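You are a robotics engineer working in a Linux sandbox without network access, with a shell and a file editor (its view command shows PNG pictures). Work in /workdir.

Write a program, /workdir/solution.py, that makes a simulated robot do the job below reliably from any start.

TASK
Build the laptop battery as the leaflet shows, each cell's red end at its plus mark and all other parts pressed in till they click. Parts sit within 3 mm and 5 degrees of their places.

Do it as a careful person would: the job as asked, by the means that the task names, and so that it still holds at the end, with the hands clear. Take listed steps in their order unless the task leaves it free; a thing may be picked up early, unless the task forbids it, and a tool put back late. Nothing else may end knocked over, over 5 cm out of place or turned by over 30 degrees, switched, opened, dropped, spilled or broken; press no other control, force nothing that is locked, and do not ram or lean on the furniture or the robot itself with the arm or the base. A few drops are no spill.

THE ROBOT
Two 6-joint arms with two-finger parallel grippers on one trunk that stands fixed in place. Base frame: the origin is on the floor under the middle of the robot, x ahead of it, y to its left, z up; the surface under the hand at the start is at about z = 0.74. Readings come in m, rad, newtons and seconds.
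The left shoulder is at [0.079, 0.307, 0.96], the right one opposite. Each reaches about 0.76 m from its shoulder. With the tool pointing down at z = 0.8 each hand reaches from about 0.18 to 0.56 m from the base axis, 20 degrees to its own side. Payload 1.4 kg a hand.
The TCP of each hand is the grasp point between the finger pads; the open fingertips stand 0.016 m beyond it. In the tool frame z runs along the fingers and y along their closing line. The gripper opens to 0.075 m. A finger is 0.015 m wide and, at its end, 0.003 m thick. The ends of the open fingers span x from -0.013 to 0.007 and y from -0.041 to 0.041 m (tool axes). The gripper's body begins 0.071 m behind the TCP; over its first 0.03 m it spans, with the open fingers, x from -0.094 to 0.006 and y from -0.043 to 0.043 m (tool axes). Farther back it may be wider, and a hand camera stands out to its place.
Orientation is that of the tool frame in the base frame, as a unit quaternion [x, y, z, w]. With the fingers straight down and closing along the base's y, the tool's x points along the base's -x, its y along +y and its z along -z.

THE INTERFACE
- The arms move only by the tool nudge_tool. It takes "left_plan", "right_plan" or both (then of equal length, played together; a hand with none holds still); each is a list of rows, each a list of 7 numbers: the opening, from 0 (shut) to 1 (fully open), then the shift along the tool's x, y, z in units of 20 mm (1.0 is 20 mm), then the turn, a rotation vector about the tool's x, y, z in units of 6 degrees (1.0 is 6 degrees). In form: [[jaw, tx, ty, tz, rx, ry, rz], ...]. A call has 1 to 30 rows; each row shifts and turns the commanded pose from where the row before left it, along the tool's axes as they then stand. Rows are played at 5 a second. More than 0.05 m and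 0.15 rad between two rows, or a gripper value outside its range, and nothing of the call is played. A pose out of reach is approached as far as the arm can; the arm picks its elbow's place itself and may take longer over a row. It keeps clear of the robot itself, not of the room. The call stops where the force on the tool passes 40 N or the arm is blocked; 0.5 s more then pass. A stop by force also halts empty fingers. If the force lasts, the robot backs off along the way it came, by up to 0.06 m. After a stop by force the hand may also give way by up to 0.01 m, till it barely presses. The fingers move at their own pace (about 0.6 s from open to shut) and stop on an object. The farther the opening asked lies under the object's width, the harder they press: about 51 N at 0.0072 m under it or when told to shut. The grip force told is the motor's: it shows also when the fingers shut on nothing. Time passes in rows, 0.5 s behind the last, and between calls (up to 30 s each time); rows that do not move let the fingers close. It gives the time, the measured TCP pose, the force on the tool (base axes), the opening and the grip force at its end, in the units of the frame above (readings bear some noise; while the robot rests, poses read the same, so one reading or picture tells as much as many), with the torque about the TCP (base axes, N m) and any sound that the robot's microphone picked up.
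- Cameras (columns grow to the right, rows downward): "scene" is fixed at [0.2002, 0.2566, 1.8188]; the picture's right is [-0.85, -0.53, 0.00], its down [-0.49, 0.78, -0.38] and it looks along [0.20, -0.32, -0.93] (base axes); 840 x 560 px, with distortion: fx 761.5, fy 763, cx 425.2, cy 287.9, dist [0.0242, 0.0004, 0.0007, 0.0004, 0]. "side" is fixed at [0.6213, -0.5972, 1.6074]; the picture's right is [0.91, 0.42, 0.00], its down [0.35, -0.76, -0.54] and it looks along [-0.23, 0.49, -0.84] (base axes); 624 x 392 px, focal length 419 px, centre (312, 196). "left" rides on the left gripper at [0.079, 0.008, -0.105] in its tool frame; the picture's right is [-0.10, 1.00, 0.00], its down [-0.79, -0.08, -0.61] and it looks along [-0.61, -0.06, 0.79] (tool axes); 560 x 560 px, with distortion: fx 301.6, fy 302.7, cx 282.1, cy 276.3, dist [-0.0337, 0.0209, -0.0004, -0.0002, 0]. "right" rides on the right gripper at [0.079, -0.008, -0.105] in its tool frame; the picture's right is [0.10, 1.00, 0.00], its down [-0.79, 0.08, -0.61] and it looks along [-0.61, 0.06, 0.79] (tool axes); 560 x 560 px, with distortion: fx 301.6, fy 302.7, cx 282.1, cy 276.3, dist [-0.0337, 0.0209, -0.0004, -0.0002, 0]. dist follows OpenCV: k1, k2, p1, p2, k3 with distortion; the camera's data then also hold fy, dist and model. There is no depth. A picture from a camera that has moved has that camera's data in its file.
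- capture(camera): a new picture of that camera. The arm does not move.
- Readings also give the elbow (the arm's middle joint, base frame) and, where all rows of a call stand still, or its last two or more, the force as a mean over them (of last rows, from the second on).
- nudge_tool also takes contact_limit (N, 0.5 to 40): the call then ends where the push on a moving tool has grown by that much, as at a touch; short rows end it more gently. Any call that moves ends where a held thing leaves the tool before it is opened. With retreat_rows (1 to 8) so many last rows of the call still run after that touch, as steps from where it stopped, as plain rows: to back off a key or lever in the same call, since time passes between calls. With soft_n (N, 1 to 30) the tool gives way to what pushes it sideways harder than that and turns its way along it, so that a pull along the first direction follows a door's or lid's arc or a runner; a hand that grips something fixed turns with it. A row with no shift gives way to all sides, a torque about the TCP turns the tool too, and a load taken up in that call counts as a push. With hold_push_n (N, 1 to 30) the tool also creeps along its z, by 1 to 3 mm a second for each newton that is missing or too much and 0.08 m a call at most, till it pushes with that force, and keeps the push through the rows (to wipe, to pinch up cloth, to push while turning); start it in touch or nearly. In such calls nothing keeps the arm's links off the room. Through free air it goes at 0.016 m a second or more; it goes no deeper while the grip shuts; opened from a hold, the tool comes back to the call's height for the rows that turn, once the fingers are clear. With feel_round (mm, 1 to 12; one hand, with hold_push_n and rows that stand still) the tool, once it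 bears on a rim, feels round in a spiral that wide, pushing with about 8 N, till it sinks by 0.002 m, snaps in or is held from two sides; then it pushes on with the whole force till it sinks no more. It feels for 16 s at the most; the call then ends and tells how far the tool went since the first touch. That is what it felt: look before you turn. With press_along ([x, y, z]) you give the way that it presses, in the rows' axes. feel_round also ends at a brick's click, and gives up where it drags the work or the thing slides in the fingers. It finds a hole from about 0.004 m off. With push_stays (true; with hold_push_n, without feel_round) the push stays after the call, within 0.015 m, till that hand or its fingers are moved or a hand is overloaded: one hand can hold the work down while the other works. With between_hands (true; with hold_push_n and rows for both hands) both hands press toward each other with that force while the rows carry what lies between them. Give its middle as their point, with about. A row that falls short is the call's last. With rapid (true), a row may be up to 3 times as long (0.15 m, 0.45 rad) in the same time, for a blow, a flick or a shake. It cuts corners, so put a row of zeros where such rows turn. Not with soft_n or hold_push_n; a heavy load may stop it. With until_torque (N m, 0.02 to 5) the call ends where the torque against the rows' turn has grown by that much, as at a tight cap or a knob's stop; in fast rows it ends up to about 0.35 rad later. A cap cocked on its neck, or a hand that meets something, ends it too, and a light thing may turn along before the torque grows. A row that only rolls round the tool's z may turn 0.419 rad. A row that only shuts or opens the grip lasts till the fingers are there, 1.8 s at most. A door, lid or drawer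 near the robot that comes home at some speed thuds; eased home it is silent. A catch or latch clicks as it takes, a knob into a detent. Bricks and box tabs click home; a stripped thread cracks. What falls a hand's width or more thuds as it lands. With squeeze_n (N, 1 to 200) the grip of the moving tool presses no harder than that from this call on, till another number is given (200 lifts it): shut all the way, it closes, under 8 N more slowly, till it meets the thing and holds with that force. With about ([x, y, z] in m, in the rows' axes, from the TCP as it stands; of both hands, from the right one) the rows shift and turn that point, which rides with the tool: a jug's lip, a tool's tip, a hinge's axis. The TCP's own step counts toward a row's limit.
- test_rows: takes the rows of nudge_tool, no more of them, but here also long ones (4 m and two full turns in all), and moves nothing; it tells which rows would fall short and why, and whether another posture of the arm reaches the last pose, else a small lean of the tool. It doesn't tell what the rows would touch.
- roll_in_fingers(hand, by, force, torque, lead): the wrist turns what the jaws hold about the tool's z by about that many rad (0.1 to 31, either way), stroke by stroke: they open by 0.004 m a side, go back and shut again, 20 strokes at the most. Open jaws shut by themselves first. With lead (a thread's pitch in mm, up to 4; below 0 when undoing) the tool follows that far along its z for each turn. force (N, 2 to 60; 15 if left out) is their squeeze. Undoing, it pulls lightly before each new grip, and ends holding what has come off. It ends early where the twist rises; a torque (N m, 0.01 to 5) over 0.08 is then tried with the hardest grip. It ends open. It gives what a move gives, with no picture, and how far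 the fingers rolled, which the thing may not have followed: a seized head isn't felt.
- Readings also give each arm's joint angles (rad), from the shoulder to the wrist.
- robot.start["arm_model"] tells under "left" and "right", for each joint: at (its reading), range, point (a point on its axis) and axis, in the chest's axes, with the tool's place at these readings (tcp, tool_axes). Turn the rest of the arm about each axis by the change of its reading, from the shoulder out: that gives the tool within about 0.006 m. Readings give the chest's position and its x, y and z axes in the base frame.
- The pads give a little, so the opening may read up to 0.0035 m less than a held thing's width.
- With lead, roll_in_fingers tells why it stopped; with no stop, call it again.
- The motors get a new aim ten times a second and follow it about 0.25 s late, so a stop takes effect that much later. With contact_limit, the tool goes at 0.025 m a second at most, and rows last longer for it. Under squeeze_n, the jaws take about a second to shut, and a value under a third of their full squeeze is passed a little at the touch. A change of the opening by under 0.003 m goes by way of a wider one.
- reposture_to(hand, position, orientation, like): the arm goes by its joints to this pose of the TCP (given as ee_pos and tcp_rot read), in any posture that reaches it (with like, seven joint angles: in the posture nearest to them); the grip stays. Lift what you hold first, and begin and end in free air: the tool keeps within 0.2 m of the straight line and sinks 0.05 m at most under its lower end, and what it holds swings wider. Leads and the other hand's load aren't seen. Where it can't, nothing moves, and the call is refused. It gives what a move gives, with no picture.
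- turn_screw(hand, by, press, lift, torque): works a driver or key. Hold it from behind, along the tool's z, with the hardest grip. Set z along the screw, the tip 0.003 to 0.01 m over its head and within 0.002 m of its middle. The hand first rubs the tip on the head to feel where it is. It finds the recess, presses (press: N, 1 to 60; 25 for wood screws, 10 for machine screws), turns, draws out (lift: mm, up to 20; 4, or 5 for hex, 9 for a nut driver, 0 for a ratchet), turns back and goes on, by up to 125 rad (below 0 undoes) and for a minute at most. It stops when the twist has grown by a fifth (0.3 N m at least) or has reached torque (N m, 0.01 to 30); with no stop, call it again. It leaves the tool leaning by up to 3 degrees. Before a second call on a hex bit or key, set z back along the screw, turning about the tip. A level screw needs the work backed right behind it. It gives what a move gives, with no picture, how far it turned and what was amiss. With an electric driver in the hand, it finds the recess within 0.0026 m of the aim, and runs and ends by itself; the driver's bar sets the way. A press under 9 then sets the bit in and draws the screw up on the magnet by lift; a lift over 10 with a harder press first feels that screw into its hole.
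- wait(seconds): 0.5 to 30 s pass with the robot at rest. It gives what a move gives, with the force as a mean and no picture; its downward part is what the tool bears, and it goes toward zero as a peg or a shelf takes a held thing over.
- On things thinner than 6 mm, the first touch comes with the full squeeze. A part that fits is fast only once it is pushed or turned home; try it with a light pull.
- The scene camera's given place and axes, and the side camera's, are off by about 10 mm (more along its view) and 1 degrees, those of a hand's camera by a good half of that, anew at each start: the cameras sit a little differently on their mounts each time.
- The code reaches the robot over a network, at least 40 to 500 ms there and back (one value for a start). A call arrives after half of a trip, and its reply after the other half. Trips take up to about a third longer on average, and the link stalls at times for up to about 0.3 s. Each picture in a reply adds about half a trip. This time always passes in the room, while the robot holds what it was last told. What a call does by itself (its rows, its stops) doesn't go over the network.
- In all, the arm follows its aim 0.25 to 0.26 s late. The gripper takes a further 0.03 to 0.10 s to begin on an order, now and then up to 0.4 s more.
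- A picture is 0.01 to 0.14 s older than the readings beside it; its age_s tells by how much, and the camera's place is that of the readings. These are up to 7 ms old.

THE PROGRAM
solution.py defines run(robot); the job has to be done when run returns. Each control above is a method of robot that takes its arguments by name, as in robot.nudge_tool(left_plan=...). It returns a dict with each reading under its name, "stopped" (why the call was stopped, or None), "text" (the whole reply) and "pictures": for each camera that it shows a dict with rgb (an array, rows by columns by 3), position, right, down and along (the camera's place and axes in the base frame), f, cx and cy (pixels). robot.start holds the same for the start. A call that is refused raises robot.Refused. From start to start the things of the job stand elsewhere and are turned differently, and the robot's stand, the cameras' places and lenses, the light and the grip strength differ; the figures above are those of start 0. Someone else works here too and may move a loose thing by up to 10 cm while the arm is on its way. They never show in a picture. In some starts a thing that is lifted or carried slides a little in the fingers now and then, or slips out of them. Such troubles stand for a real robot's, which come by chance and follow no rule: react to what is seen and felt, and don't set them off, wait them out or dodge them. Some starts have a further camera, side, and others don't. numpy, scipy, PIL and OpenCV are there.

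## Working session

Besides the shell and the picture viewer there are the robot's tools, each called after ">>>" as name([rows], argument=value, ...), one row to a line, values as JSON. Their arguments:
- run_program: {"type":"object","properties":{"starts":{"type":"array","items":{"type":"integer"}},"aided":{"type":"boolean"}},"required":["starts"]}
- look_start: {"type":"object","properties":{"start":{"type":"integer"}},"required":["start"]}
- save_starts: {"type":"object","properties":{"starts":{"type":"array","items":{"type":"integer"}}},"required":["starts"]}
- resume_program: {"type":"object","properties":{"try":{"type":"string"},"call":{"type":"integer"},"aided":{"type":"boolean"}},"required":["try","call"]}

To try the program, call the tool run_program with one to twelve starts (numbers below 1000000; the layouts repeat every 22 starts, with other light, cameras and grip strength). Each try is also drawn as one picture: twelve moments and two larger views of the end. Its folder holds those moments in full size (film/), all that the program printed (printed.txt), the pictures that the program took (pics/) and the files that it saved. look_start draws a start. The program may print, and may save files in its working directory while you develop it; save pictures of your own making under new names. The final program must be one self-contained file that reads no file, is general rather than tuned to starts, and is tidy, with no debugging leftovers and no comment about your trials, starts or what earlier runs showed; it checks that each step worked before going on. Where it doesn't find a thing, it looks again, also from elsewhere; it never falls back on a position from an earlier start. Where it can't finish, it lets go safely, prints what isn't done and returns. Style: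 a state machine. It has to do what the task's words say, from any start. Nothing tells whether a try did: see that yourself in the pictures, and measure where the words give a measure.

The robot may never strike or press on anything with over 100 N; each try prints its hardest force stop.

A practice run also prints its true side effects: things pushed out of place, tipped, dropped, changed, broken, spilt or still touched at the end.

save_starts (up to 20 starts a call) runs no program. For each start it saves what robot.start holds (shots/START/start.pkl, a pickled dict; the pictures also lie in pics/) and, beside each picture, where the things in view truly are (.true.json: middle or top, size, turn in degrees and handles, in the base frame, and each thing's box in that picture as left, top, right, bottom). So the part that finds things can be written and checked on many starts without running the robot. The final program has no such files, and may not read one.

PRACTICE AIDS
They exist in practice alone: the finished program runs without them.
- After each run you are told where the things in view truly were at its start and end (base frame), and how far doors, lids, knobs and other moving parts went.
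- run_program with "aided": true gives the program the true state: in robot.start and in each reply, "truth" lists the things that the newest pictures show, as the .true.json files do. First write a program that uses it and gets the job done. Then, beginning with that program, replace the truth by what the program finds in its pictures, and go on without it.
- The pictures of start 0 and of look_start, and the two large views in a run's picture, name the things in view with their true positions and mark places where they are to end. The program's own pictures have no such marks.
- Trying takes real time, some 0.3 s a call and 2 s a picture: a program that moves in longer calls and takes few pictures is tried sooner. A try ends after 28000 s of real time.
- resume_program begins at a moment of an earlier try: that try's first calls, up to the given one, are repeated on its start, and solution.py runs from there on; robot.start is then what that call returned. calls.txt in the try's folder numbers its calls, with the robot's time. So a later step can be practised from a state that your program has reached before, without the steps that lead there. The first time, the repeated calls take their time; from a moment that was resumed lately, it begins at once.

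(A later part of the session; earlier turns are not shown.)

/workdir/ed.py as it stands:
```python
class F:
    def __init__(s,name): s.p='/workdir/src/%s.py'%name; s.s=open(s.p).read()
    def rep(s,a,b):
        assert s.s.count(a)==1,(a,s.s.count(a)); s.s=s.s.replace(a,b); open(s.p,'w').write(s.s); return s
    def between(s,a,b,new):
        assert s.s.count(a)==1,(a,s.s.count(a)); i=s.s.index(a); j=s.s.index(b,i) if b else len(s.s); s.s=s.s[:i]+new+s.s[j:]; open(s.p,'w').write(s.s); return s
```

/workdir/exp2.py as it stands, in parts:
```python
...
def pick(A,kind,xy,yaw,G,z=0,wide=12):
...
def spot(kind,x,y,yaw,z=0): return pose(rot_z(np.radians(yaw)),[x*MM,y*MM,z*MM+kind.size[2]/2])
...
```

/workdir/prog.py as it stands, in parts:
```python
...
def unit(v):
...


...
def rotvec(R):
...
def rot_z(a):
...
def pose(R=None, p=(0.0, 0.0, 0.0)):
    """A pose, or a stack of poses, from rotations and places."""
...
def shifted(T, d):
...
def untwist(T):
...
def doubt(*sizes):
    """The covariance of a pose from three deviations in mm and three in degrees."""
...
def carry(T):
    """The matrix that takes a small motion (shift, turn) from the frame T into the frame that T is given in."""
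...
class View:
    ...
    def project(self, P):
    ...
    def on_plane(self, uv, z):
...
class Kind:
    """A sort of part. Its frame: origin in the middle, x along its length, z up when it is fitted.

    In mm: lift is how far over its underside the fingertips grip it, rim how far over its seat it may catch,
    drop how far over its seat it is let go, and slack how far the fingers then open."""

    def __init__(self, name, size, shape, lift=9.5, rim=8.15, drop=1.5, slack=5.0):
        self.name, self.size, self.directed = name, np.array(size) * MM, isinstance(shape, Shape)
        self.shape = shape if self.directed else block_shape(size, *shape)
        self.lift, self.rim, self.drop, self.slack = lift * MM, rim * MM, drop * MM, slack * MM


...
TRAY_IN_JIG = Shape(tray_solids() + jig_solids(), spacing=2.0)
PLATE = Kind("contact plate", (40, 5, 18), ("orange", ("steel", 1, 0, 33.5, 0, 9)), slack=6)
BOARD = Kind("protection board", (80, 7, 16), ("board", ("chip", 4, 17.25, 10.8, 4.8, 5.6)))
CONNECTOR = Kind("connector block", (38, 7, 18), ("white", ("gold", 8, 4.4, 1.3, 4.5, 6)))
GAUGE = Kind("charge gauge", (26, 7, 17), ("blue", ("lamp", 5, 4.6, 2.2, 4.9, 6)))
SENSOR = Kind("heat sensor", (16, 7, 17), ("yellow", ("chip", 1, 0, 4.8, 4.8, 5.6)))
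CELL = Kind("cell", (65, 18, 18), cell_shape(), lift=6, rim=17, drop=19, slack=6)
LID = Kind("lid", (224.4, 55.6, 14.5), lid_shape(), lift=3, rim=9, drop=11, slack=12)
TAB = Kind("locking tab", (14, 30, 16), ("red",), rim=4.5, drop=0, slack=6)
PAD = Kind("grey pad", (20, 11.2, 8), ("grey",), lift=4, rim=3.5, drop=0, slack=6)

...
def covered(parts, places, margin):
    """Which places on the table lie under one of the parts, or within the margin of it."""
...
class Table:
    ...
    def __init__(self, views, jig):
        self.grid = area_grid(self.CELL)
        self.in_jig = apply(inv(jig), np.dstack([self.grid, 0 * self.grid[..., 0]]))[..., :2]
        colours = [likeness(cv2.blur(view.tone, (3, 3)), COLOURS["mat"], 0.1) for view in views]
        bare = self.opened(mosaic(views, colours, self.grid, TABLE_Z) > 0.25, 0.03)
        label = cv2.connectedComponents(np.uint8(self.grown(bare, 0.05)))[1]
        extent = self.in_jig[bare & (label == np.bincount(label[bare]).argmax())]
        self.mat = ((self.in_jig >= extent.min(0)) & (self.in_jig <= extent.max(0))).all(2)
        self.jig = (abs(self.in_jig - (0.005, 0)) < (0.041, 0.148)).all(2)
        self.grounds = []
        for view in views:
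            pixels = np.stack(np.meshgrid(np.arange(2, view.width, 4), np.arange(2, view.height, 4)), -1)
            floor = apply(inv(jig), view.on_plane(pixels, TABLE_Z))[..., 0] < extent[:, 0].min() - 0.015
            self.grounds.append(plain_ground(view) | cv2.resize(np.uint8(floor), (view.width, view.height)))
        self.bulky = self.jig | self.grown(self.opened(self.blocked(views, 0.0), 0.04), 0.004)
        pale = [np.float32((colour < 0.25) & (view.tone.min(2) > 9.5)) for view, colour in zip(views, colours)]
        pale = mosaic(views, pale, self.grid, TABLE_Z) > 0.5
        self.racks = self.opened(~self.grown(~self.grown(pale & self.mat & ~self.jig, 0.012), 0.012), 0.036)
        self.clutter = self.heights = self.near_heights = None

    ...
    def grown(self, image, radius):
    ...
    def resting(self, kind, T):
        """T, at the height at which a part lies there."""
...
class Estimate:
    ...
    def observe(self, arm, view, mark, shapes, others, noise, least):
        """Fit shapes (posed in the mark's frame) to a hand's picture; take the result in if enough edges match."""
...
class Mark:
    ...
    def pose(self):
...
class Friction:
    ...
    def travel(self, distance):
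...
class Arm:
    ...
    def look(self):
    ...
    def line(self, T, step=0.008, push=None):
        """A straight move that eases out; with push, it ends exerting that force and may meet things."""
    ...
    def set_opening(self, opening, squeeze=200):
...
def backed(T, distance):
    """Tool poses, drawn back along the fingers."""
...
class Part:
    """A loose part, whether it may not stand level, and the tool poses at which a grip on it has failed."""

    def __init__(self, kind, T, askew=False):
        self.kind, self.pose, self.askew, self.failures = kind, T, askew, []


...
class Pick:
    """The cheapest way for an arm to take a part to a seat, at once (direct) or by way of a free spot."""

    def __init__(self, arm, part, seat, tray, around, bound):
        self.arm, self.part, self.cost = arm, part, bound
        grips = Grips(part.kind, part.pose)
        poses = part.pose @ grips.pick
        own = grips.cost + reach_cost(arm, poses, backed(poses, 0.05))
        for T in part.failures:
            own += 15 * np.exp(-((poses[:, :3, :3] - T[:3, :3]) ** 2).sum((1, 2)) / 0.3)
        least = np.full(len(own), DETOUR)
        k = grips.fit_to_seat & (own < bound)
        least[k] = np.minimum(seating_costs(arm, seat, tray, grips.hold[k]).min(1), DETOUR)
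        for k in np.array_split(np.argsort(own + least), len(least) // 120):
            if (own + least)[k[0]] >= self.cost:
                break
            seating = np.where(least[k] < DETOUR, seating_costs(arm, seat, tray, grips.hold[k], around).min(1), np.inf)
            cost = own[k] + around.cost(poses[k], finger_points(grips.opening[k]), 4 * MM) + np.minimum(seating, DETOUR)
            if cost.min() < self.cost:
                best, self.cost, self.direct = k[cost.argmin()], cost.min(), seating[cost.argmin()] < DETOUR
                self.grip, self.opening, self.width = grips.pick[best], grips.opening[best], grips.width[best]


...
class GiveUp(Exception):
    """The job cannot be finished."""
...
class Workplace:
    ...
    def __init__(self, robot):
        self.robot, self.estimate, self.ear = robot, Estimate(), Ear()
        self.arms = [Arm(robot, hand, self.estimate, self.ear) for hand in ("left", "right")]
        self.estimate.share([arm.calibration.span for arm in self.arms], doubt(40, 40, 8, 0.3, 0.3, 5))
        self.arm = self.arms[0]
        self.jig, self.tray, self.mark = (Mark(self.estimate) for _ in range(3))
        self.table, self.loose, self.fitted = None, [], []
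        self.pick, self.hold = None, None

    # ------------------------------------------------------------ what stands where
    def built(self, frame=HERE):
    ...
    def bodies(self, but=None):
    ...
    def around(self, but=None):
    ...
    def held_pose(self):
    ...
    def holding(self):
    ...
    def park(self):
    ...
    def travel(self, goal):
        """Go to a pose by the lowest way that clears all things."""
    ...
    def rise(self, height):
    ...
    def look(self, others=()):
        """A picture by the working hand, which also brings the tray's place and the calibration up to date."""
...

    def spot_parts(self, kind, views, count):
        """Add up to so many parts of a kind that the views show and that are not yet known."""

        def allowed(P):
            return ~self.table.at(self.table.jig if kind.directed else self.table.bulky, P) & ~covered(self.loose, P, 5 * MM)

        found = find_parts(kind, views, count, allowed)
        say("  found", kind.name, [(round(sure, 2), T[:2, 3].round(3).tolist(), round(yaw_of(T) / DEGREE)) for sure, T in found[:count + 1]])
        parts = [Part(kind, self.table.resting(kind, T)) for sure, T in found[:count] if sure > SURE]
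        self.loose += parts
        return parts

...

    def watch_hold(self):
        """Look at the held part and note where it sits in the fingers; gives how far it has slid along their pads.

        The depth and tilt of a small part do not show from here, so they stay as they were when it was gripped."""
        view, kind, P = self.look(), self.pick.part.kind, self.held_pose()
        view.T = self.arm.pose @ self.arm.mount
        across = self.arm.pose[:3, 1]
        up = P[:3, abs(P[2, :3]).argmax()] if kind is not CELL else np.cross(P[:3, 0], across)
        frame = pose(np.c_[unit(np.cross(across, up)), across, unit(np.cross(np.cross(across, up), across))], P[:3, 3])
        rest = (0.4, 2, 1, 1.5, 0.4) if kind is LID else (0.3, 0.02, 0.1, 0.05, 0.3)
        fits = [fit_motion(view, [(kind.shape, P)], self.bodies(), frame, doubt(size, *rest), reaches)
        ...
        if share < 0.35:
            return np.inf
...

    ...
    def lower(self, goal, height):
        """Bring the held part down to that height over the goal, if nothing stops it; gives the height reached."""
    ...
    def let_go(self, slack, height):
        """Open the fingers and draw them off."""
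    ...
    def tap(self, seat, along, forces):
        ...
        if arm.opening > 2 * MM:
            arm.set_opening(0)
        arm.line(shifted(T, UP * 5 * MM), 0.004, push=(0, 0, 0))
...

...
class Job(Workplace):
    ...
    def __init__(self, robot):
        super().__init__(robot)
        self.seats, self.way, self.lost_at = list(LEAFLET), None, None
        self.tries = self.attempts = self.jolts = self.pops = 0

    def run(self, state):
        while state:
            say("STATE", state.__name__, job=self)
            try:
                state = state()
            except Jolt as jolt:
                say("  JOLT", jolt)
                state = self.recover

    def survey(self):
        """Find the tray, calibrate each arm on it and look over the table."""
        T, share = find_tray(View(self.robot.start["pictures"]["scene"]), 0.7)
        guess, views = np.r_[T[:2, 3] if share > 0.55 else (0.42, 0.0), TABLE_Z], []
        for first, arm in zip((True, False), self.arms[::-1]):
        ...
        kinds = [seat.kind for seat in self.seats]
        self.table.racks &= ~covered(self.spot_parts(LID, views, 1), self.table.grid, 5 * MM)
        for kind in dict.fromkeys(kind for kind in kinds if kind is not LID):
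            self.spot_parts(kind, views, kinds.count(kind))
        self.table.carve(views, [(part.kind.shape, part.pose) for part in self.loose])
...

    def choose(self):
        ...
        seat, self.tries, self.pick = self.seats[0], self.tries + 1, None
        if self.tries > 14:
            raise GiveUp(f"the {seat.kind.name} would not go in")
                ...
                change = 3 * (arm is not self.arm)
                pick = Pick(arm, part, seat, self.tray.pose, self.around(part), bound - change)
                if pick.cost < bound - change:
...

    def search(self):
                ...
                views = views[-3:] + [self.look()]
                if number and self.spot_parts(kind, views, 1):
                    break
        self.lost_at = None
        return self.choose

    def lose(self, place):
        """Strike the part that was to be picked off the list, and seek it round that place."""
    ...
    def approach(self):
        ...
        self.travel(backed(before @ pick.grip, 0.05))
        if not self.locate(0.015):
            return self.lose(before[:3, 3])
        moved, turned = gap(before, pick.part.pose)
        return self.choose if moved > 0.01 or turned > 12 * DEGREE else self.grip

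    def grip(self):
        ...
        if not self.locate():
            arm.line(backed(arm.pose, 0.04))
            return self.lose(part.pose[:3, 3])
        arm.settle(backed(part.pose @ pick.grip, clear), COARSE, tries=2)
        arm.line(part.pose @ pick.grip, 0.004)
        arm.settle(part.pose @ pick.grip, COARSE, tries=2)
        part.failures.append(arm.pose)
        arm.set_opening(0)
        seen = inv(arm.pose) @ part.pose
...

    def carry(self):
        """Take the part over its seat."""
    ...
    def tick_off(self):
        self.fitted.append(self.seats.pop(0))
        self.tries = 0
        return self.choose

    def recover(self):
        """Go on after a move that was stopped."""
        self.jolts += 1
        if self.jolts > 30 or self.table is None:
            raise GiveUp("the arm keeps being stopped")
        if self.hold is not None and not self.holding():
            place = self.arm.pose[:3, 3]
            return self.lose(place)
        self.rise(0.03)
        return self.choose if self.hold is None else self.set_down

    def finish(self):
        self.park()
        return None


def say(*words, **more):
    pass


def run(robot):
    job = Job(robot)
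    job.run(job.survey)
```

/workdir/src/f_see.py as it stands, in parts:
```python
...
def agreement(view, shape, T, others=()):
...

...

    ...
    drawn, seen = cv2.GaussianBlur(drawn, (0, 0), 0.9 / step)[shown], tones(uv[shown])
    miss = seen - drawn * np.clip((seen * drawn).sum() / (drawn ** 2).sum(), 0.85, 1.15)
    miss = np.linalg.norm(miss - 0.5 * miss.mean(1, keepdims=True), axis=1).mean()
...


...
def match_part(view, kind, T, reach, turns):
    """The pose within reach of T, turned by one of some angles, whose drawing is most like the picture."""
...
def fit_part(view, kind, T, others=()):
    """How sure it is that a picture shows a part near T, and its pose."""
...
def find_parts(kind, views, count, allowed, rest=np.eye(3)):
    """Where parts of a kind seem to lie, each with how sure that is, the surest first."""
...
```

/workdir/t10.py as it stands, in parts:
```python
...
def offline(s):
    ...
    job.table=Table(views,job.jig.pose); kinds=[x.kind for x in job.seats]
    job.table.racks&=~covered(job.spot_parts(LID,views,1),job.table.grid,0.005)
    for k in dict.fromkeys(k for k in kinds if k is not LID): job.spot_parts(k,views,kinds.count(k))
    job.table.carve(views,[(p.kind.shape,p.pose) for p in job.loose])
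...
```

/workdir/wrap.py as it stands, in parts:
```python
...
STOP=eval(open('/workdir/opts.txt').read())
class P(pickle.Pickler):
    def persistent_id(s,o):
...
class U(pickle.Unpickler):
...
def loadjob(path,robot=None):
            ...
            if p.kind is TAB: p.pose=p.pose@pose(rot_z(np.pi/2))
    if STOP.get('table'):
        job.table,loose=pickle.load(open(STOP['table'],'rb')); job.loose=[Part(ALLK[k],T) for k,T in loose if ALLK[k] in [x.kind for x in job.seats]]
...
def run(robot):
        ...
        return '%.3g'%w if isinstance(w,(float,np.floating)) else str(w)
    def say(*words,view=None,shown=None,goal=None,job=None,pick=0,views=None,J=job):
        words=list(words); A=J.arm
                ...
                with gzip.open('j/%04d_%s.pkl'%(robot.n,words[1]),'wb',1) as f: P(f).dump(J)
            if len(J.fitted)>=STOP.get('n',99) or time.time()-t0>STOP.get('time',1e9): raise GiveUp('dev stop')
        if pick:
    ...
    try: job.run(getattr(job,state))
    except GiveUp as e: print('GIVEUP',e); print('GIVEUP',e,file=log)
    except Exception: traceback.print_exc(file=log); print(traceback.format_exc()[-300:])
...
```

View /workdir/v/a.png

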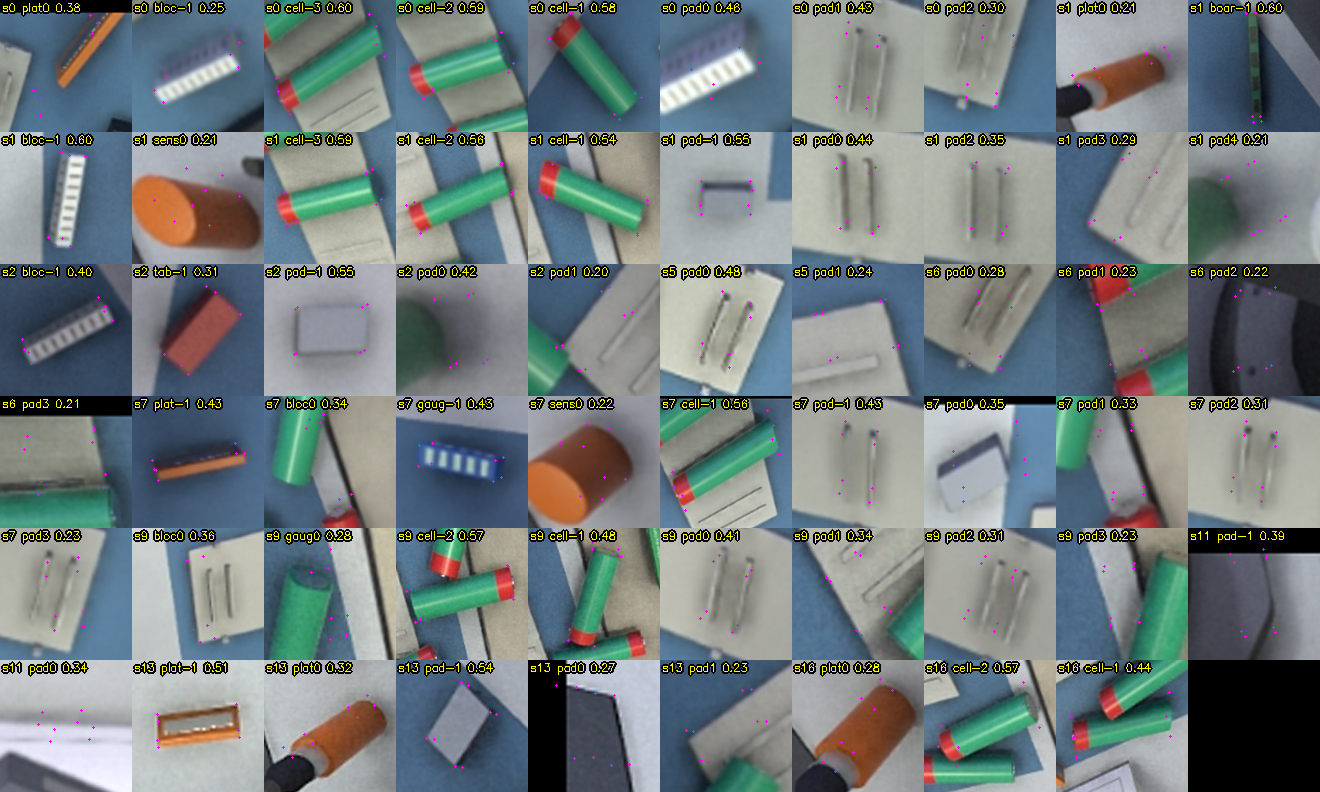

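```bash
cd /workdir; export OMP_NUM_THREADS=1; python3 - <<'E'
from ed import F
f=F('f_see')
f.rep('np.clip((seen * drawn).sum() / (drawn ** 2).sum(), 0.85, 1.15)','np.clip((seen * drawn).sum() / (drawn ** 2).sum(), 0.78, 1.18)')
f=F('f_table')
f.rep('''        self.grounds = []
''','''        self.beyond = self.in_jig[..., 0] < extent[:, 0].min() - 0.025
        self.grounds = []
''')
f=F('e_parts')
f.rep('''    drop how far over its seat it is let go, and slack how far the fingers then open."""

    def __init__(self, name, size, shape, lift=9.5, rim=8.15, drop=1.5, slack=5.0):
''','''    drop how far over its seat it is let go, and slack how far the fingers then open. Pale parts resemble the racks."""

    def __init__(self, name, size, shape, lift=9.5, rim=8.15, drop=1.5, slack=6.0, pale=False):
''')
f.rep('''        self.lift, self.rim, self.drop, self.slack = lift * MM, rim * MM, drop * MM, slack * MM
''','''        self.lift, self.rim, self.drop, self.slack, self.pale = lift * MM, rim * MM, drop * MM, slack * MM, pale
        self.rests = [np.eye(3)] + ([] if self.directed else [rot(np.eye(3)[self.size[:2].argmax()] * math.pi / 2)])
''')
f.rep(', 0, 9)), slack=6)',', 0, 9)))').rep('1.3, 4.5, 6)))','1.3, 4.5, 6)), pale=True)').rep('drop=19, slack=6)','drop=19)').rep('rim=4.5, drop=0, slack=6)','rim=4.5, drop=0)').rep('rim=3.5, drop=0, slack=6)','rim=3.5, drop=0, pale=True)')
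f=F('m_job')
f.rep('''        self.pick, self.hold = None, None
''','''        self.pick, self.hold, self.mistaken, self.demand = None, None, [], 1.0
''')
f.between('    def spot_parts','    def watch_hold','''    def spot_parts(self, kind, views, count, rests):
        """Add up to so many parts of a kind, resting in one of these ways, that the views show and that are not yet known."""
        table, found = self.table, []
        barred = table.beyond | (table.jig if kind.directed else table.bulky)

        def allowed(places):
            return ~table.at(barred, places) & ~covered(self.loose + self.mistaken, places, 5 * MM)

        for rest in rests:
            found += [(sure * (0.55 if kind.pale and table.at(table.grown(table.racks, 0.004), T[:3, 3]) else 1), T)
                      for sure, T in find_parts(kind, views, count, allowed, rest)]
        found.sort(key=lambda fit: -fit[0])
        say("  found", kind.name, *[np.r_[sure, T[:2, 3], T[2, 2]] for sure, T in found[:count + 2]])
        parts = [Part(kind, table.resting(kind, T)) for sure, T in found[:count] if sure > SURE * self.demand]
        self.loose += parts
        return parts

    def locate(self, reach=0.0):
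        """Measure where the part to be picked lies; false if it is not there. With a reach, it is sought and judged anew."""
        arm, part = self.arm, self.pick.part
        kind, view = part.kind, self.look([(part.kind.shape, part.pose)])
        others, T = self.bodies(part), self.mark.pose
        fits = [fit_part(view, kind, T, others)]
        if reach and fits[0][0] < 0.5:
            fits.append(fit_part(view, kind, match_part(view, kind, T, reach, np.arange(-24, 25, 8)), others))
        sure, seen = max(fits, key=lambda fit: fit[0])
        say("  locate", sure, untwist(inv(T) @ seen) * ([1e3] * 3 + [57.3] * 3), shown=[(kind.shape, seen)])
        if reach and sure < (1.6 if kind is PAD else 1) * SURE * self.demand:
            return False
        if sure > SURE / 2 and (gap(seen, T)[0] > 4 * MM or gap(seen, T)[1] > 5 * DEGREE):
            turn = rotvec(seen[:3, :3] @ T[:3, :3].T)[2]
            self.mark.put(pose(rot_z(turn) @ T[:3, :3], view.on_plane(view.project(seen[:3, 3]), T[2, 3])), 4 * MM, 5 * DEGREE)
        in_tool = inv(arm.pose) @ self.mark.pose
        ray = unit(in_tool[:3, 3] - arm.mount[:3, 3])
        noise = carry(in_tool) @ doubt(0.1, 0.1, 0.1, 0.5, 0.5, 0.5) @ carry(in_tool).T
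        noise[:3, :3] += np.outer(ray, ray) * (8 * MM) ** 2
        share = self.estimate.observe(arm, view, self.mark, [(kind.shape, HERE)], others, noise, 0.4)
        say("  share", share)
        part.pose = self.mark.pose
        return sure > SURE / 2 or share > 0.6

''')
f.rep('self.spot_parts(LID, views, 1), self','self.spot_parts(LID, views, 1, LID.rests), self')
f.rep('self.spot_parts(kind, views, kinds.count(kind))','self.spot_parts(kind, views, kinds.count(kind), kind.rests[:1])')
f.between('    def run(self, state)','    def survey','''    def run(self, state):
        while state:
            say("STATE", state.__name__, job=self)
            try:
                state = state()
            except GiveUp as reason:
                print(f"Giving up: {reason}.")
                state = self.abandon
            except (Jolt, self.robot.Refused, ValueError) as trouble:
                say("  JOLT", repr(trouble), trouble=trouble)
                state = self.recover

''')
f.rep('if self.tries > 14:','if self.tries > 20:')
f.rep('''                if number and self.spot_parts(kind, views, 1):
                    break
        self.lost_at = None
''','''                if number and self.spot_parts(kind, views, 1, kind.rests):
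                    break
        else:
            self.mistaken, self.demand, self.tries = [], 0.75 * self.demand, self.tries + 4
        self.lost_at = None
''')
f.rep('''        if not self.locate(0.015):
            return self.lose''','''        if not self.locate(0.015):
            self.mistaken += [pick.part] if pick.part.kind.pale else []
            return self.lose''')
f.rep('''        part.failures.append(arm.pose)
        arm.set_opening(0)''','''        arm.set_opening(0)''')
f.rep('''            arm.line(backed(arm.pose, 0.04))
            return self.choose
''','''            arm.line(backed(arm.pose, 0.04))
            self.failures.append(part.pose @ pick.grip)
            return self.lose(part.pose[:3, 3])
''')
f.rep('Pick(arm, part, seat, self.tray.pose, self.around(part), bound - change)','Pick(arm, part, seat, self.tray.pose, self.around(part), self.failures, bound - change)')
f.rep('''        self.seats, self.way, self.lost_at = list(LEAFLET), None, None
''','''        self.seats, self.way, self.lost_at, self.failures = list(LEAFLET), None, None, []
''')
f.rep('''        self.tries = 0
        return self.choose
''','''        self.tries, self.failures, self.mistaken, self.demand = 0, [], [], 1.0
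        return self.choose
''')
f.between('    def recover','def say','''    def recover(self):
        """Go on after a move that was stopped."""
        self.jolts += 1
        if self.jolts > 40 or self.table is None:
            raise GiveUp("the arm keeps being stopped")
        if self.hold is not None and not self.holding():
            return self.lose(self.arm.pose[:3, 3])
        if self.pick and self.pick.part in self.loose:
            self.failures += [self.pick.part.pose @ self.pick.grip] * 2
        self.rise(0.03)
        return self.choose if self.hold is None else self.set_down

    def abandon(self):
        """Put down what is held, take the hand away and tell what is left to do."""
        print("Not done:", ", ".join(seat.kind.name for seat in self.seats))
        for step in (self.set_down, self.put_on_tray, self.park):
            try:
                if self.hold is not None or step == self.park:
                    step()
            except (GiveUp, Jolt, self.robot.Refused, ValueError) as trouble:
                print(f"While letting go: {trouble}.")
        return None

    def put_on_tray(self):
        """With no room elsewhere, lay the held part on the tray over its seat."""
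        goal = self.tray.pose @ self.seats[0].pose
        goal = pose(self.held_pose()[:3, :3], goal[:3, 3])
        self.travel(shifted(goal @ self.hold, UP * 0.04))
        self.lower(goal, self.seats[0].kind.rim)
        self.let_go(0.01, 0.04)

    def finish(self):
        self.park()
        print("The battery is built.")
        return None


''')
f=F('k_plan')
f.rep('''    """A loose part, whether it may not stand level, and the tool poses at which a grip on it has failed."""''','''    """A loose part, and whether it may not stand level."""''')
f.rep('self.kind, self.pose, self.askew, self.failures = kind, T, askew, []','self.kind, self.pose, self.askew = kind, T, askew')
f.rep('''by way of a free spot."""

    def __init__(self, arm, part, seat, tray, around, bound):''','''by way of a free spot.

    Grips like those at the tool poses in failures cost more."""

    def __init__(self, arm, part, seat, tray, around, failures, bound):''')
f.rep('''        for T in part.failures:
            own += 15 * np.exp(-((poses[:, :3, :3] - T[:3, :3]) ** 2).sum((1, 2)) / 0.3)''','''        for T in failures:
            own += 12 * np.exp(-((poses[:, :3, :3] - T[:3, :3]) ** 2).sum((1, 2)) / 0.3 - (gap(T, part.pose)[0] / 0.08) ** 2)''')
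s=open('wrap.py').read()
s=s.replace("views=None,J=job):","views=None,trouble=None,J=job):\n        if isinstance(trouble,ValueError): traceback.print_exc(file=log); print('VALUEERROR')")
s=s.replace("raise GiveUp('dev stop')","raise Stop").replace("except GiveUp as e: print('GIVEUP',e); print('GIVEUP',e,file=log)","except Stop: print('dev stop')").replace("class P(","class Stop(Exception): pass\nclass P(",1)
s=s.replace("    if STOP.get('table'):","    if not hasattr(job,'demand'): job.demand=1.0; job.mistaken=[]; job.failures=[]\n    if STOP.get('table'):")
open('wrap.py','w').write(s)
s=open('t10.py').read().replace("job.spot_parts(LID,views,1)","job.spot_parts(LID,views,1,LID.rests)").replace("kinds.count(k))","kinds.count(k),k.rests[:1])"); open('t10.py','w').write(s)
E
rm /tmp/off3.pkl; python3 t10.py 3 | tail -4; echo "dict(truth=1,views=1,time=700,resume=('030_start3',691),table='/tmp/off3.pkl')" > opts.txt
```

```text
  grey pad  right cost   6.0 direct at [0.217 0.013] tilt  0 toolyaw -183 open 23.2/11.2 along   0  0.2s
  grey pad  right cost  63.0 STAGED at [ 0.673 -0.169] tilt 48 toolyaw    0 open 36.0/11.2 along   0  0.1s
     spot (array([0.312, 0.048]), 119) 0.2s
  grey pad   left cost   0.0 direct at [0.312 0.048] tilt  0 toolyaw  -61 open 23.2/11.2 along  -0  0.2s
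```

```bash
cd /workdir; ls; cat opts.txt; wc -l src/*.py
```

```text
__pycache__
a.txt
b.txt
build.py
cal0.pkl
cams0.pkl
cols.pkl
dev.py
ed.py
exp1.py
exp2.py
geo.py
lg.py
opts.txt
ov.py
parts0.pkl
parts1.pkl
peek.py
pics
pics.py
plot.py
poses0.pkl
prog.py
runs
sh.py
shots
solution.py
src
start0
t1.py
t10.py
t11.py
t12.py
t13.py
t14.py
t16.py
t17.py
t18.py
t19.py
t2.py
t20.py
t21.py
t3.py
t4.py
t5.py
t6.py
t7.py
t8.py
t9.py
tr.py
traypar.pkl
trays.pkl
v
wrap.py
x1.py
dict(truth=1,views=1,time=700,resume=('030_start3',691),table='/tmp/off3.pkl')
   191 src/a_base.py
    60 src/b_cam.py
   204 src/c_track.py
    82 src/d_grip.py
   102 src/e_parts.py
   232 src/f_see.py
    76 src/f_table.py
   150 src/g_cal.py
   233 src/h_arm.py
   180 src/k_plan.py
   603 src/m_job.py
  2113 total
```

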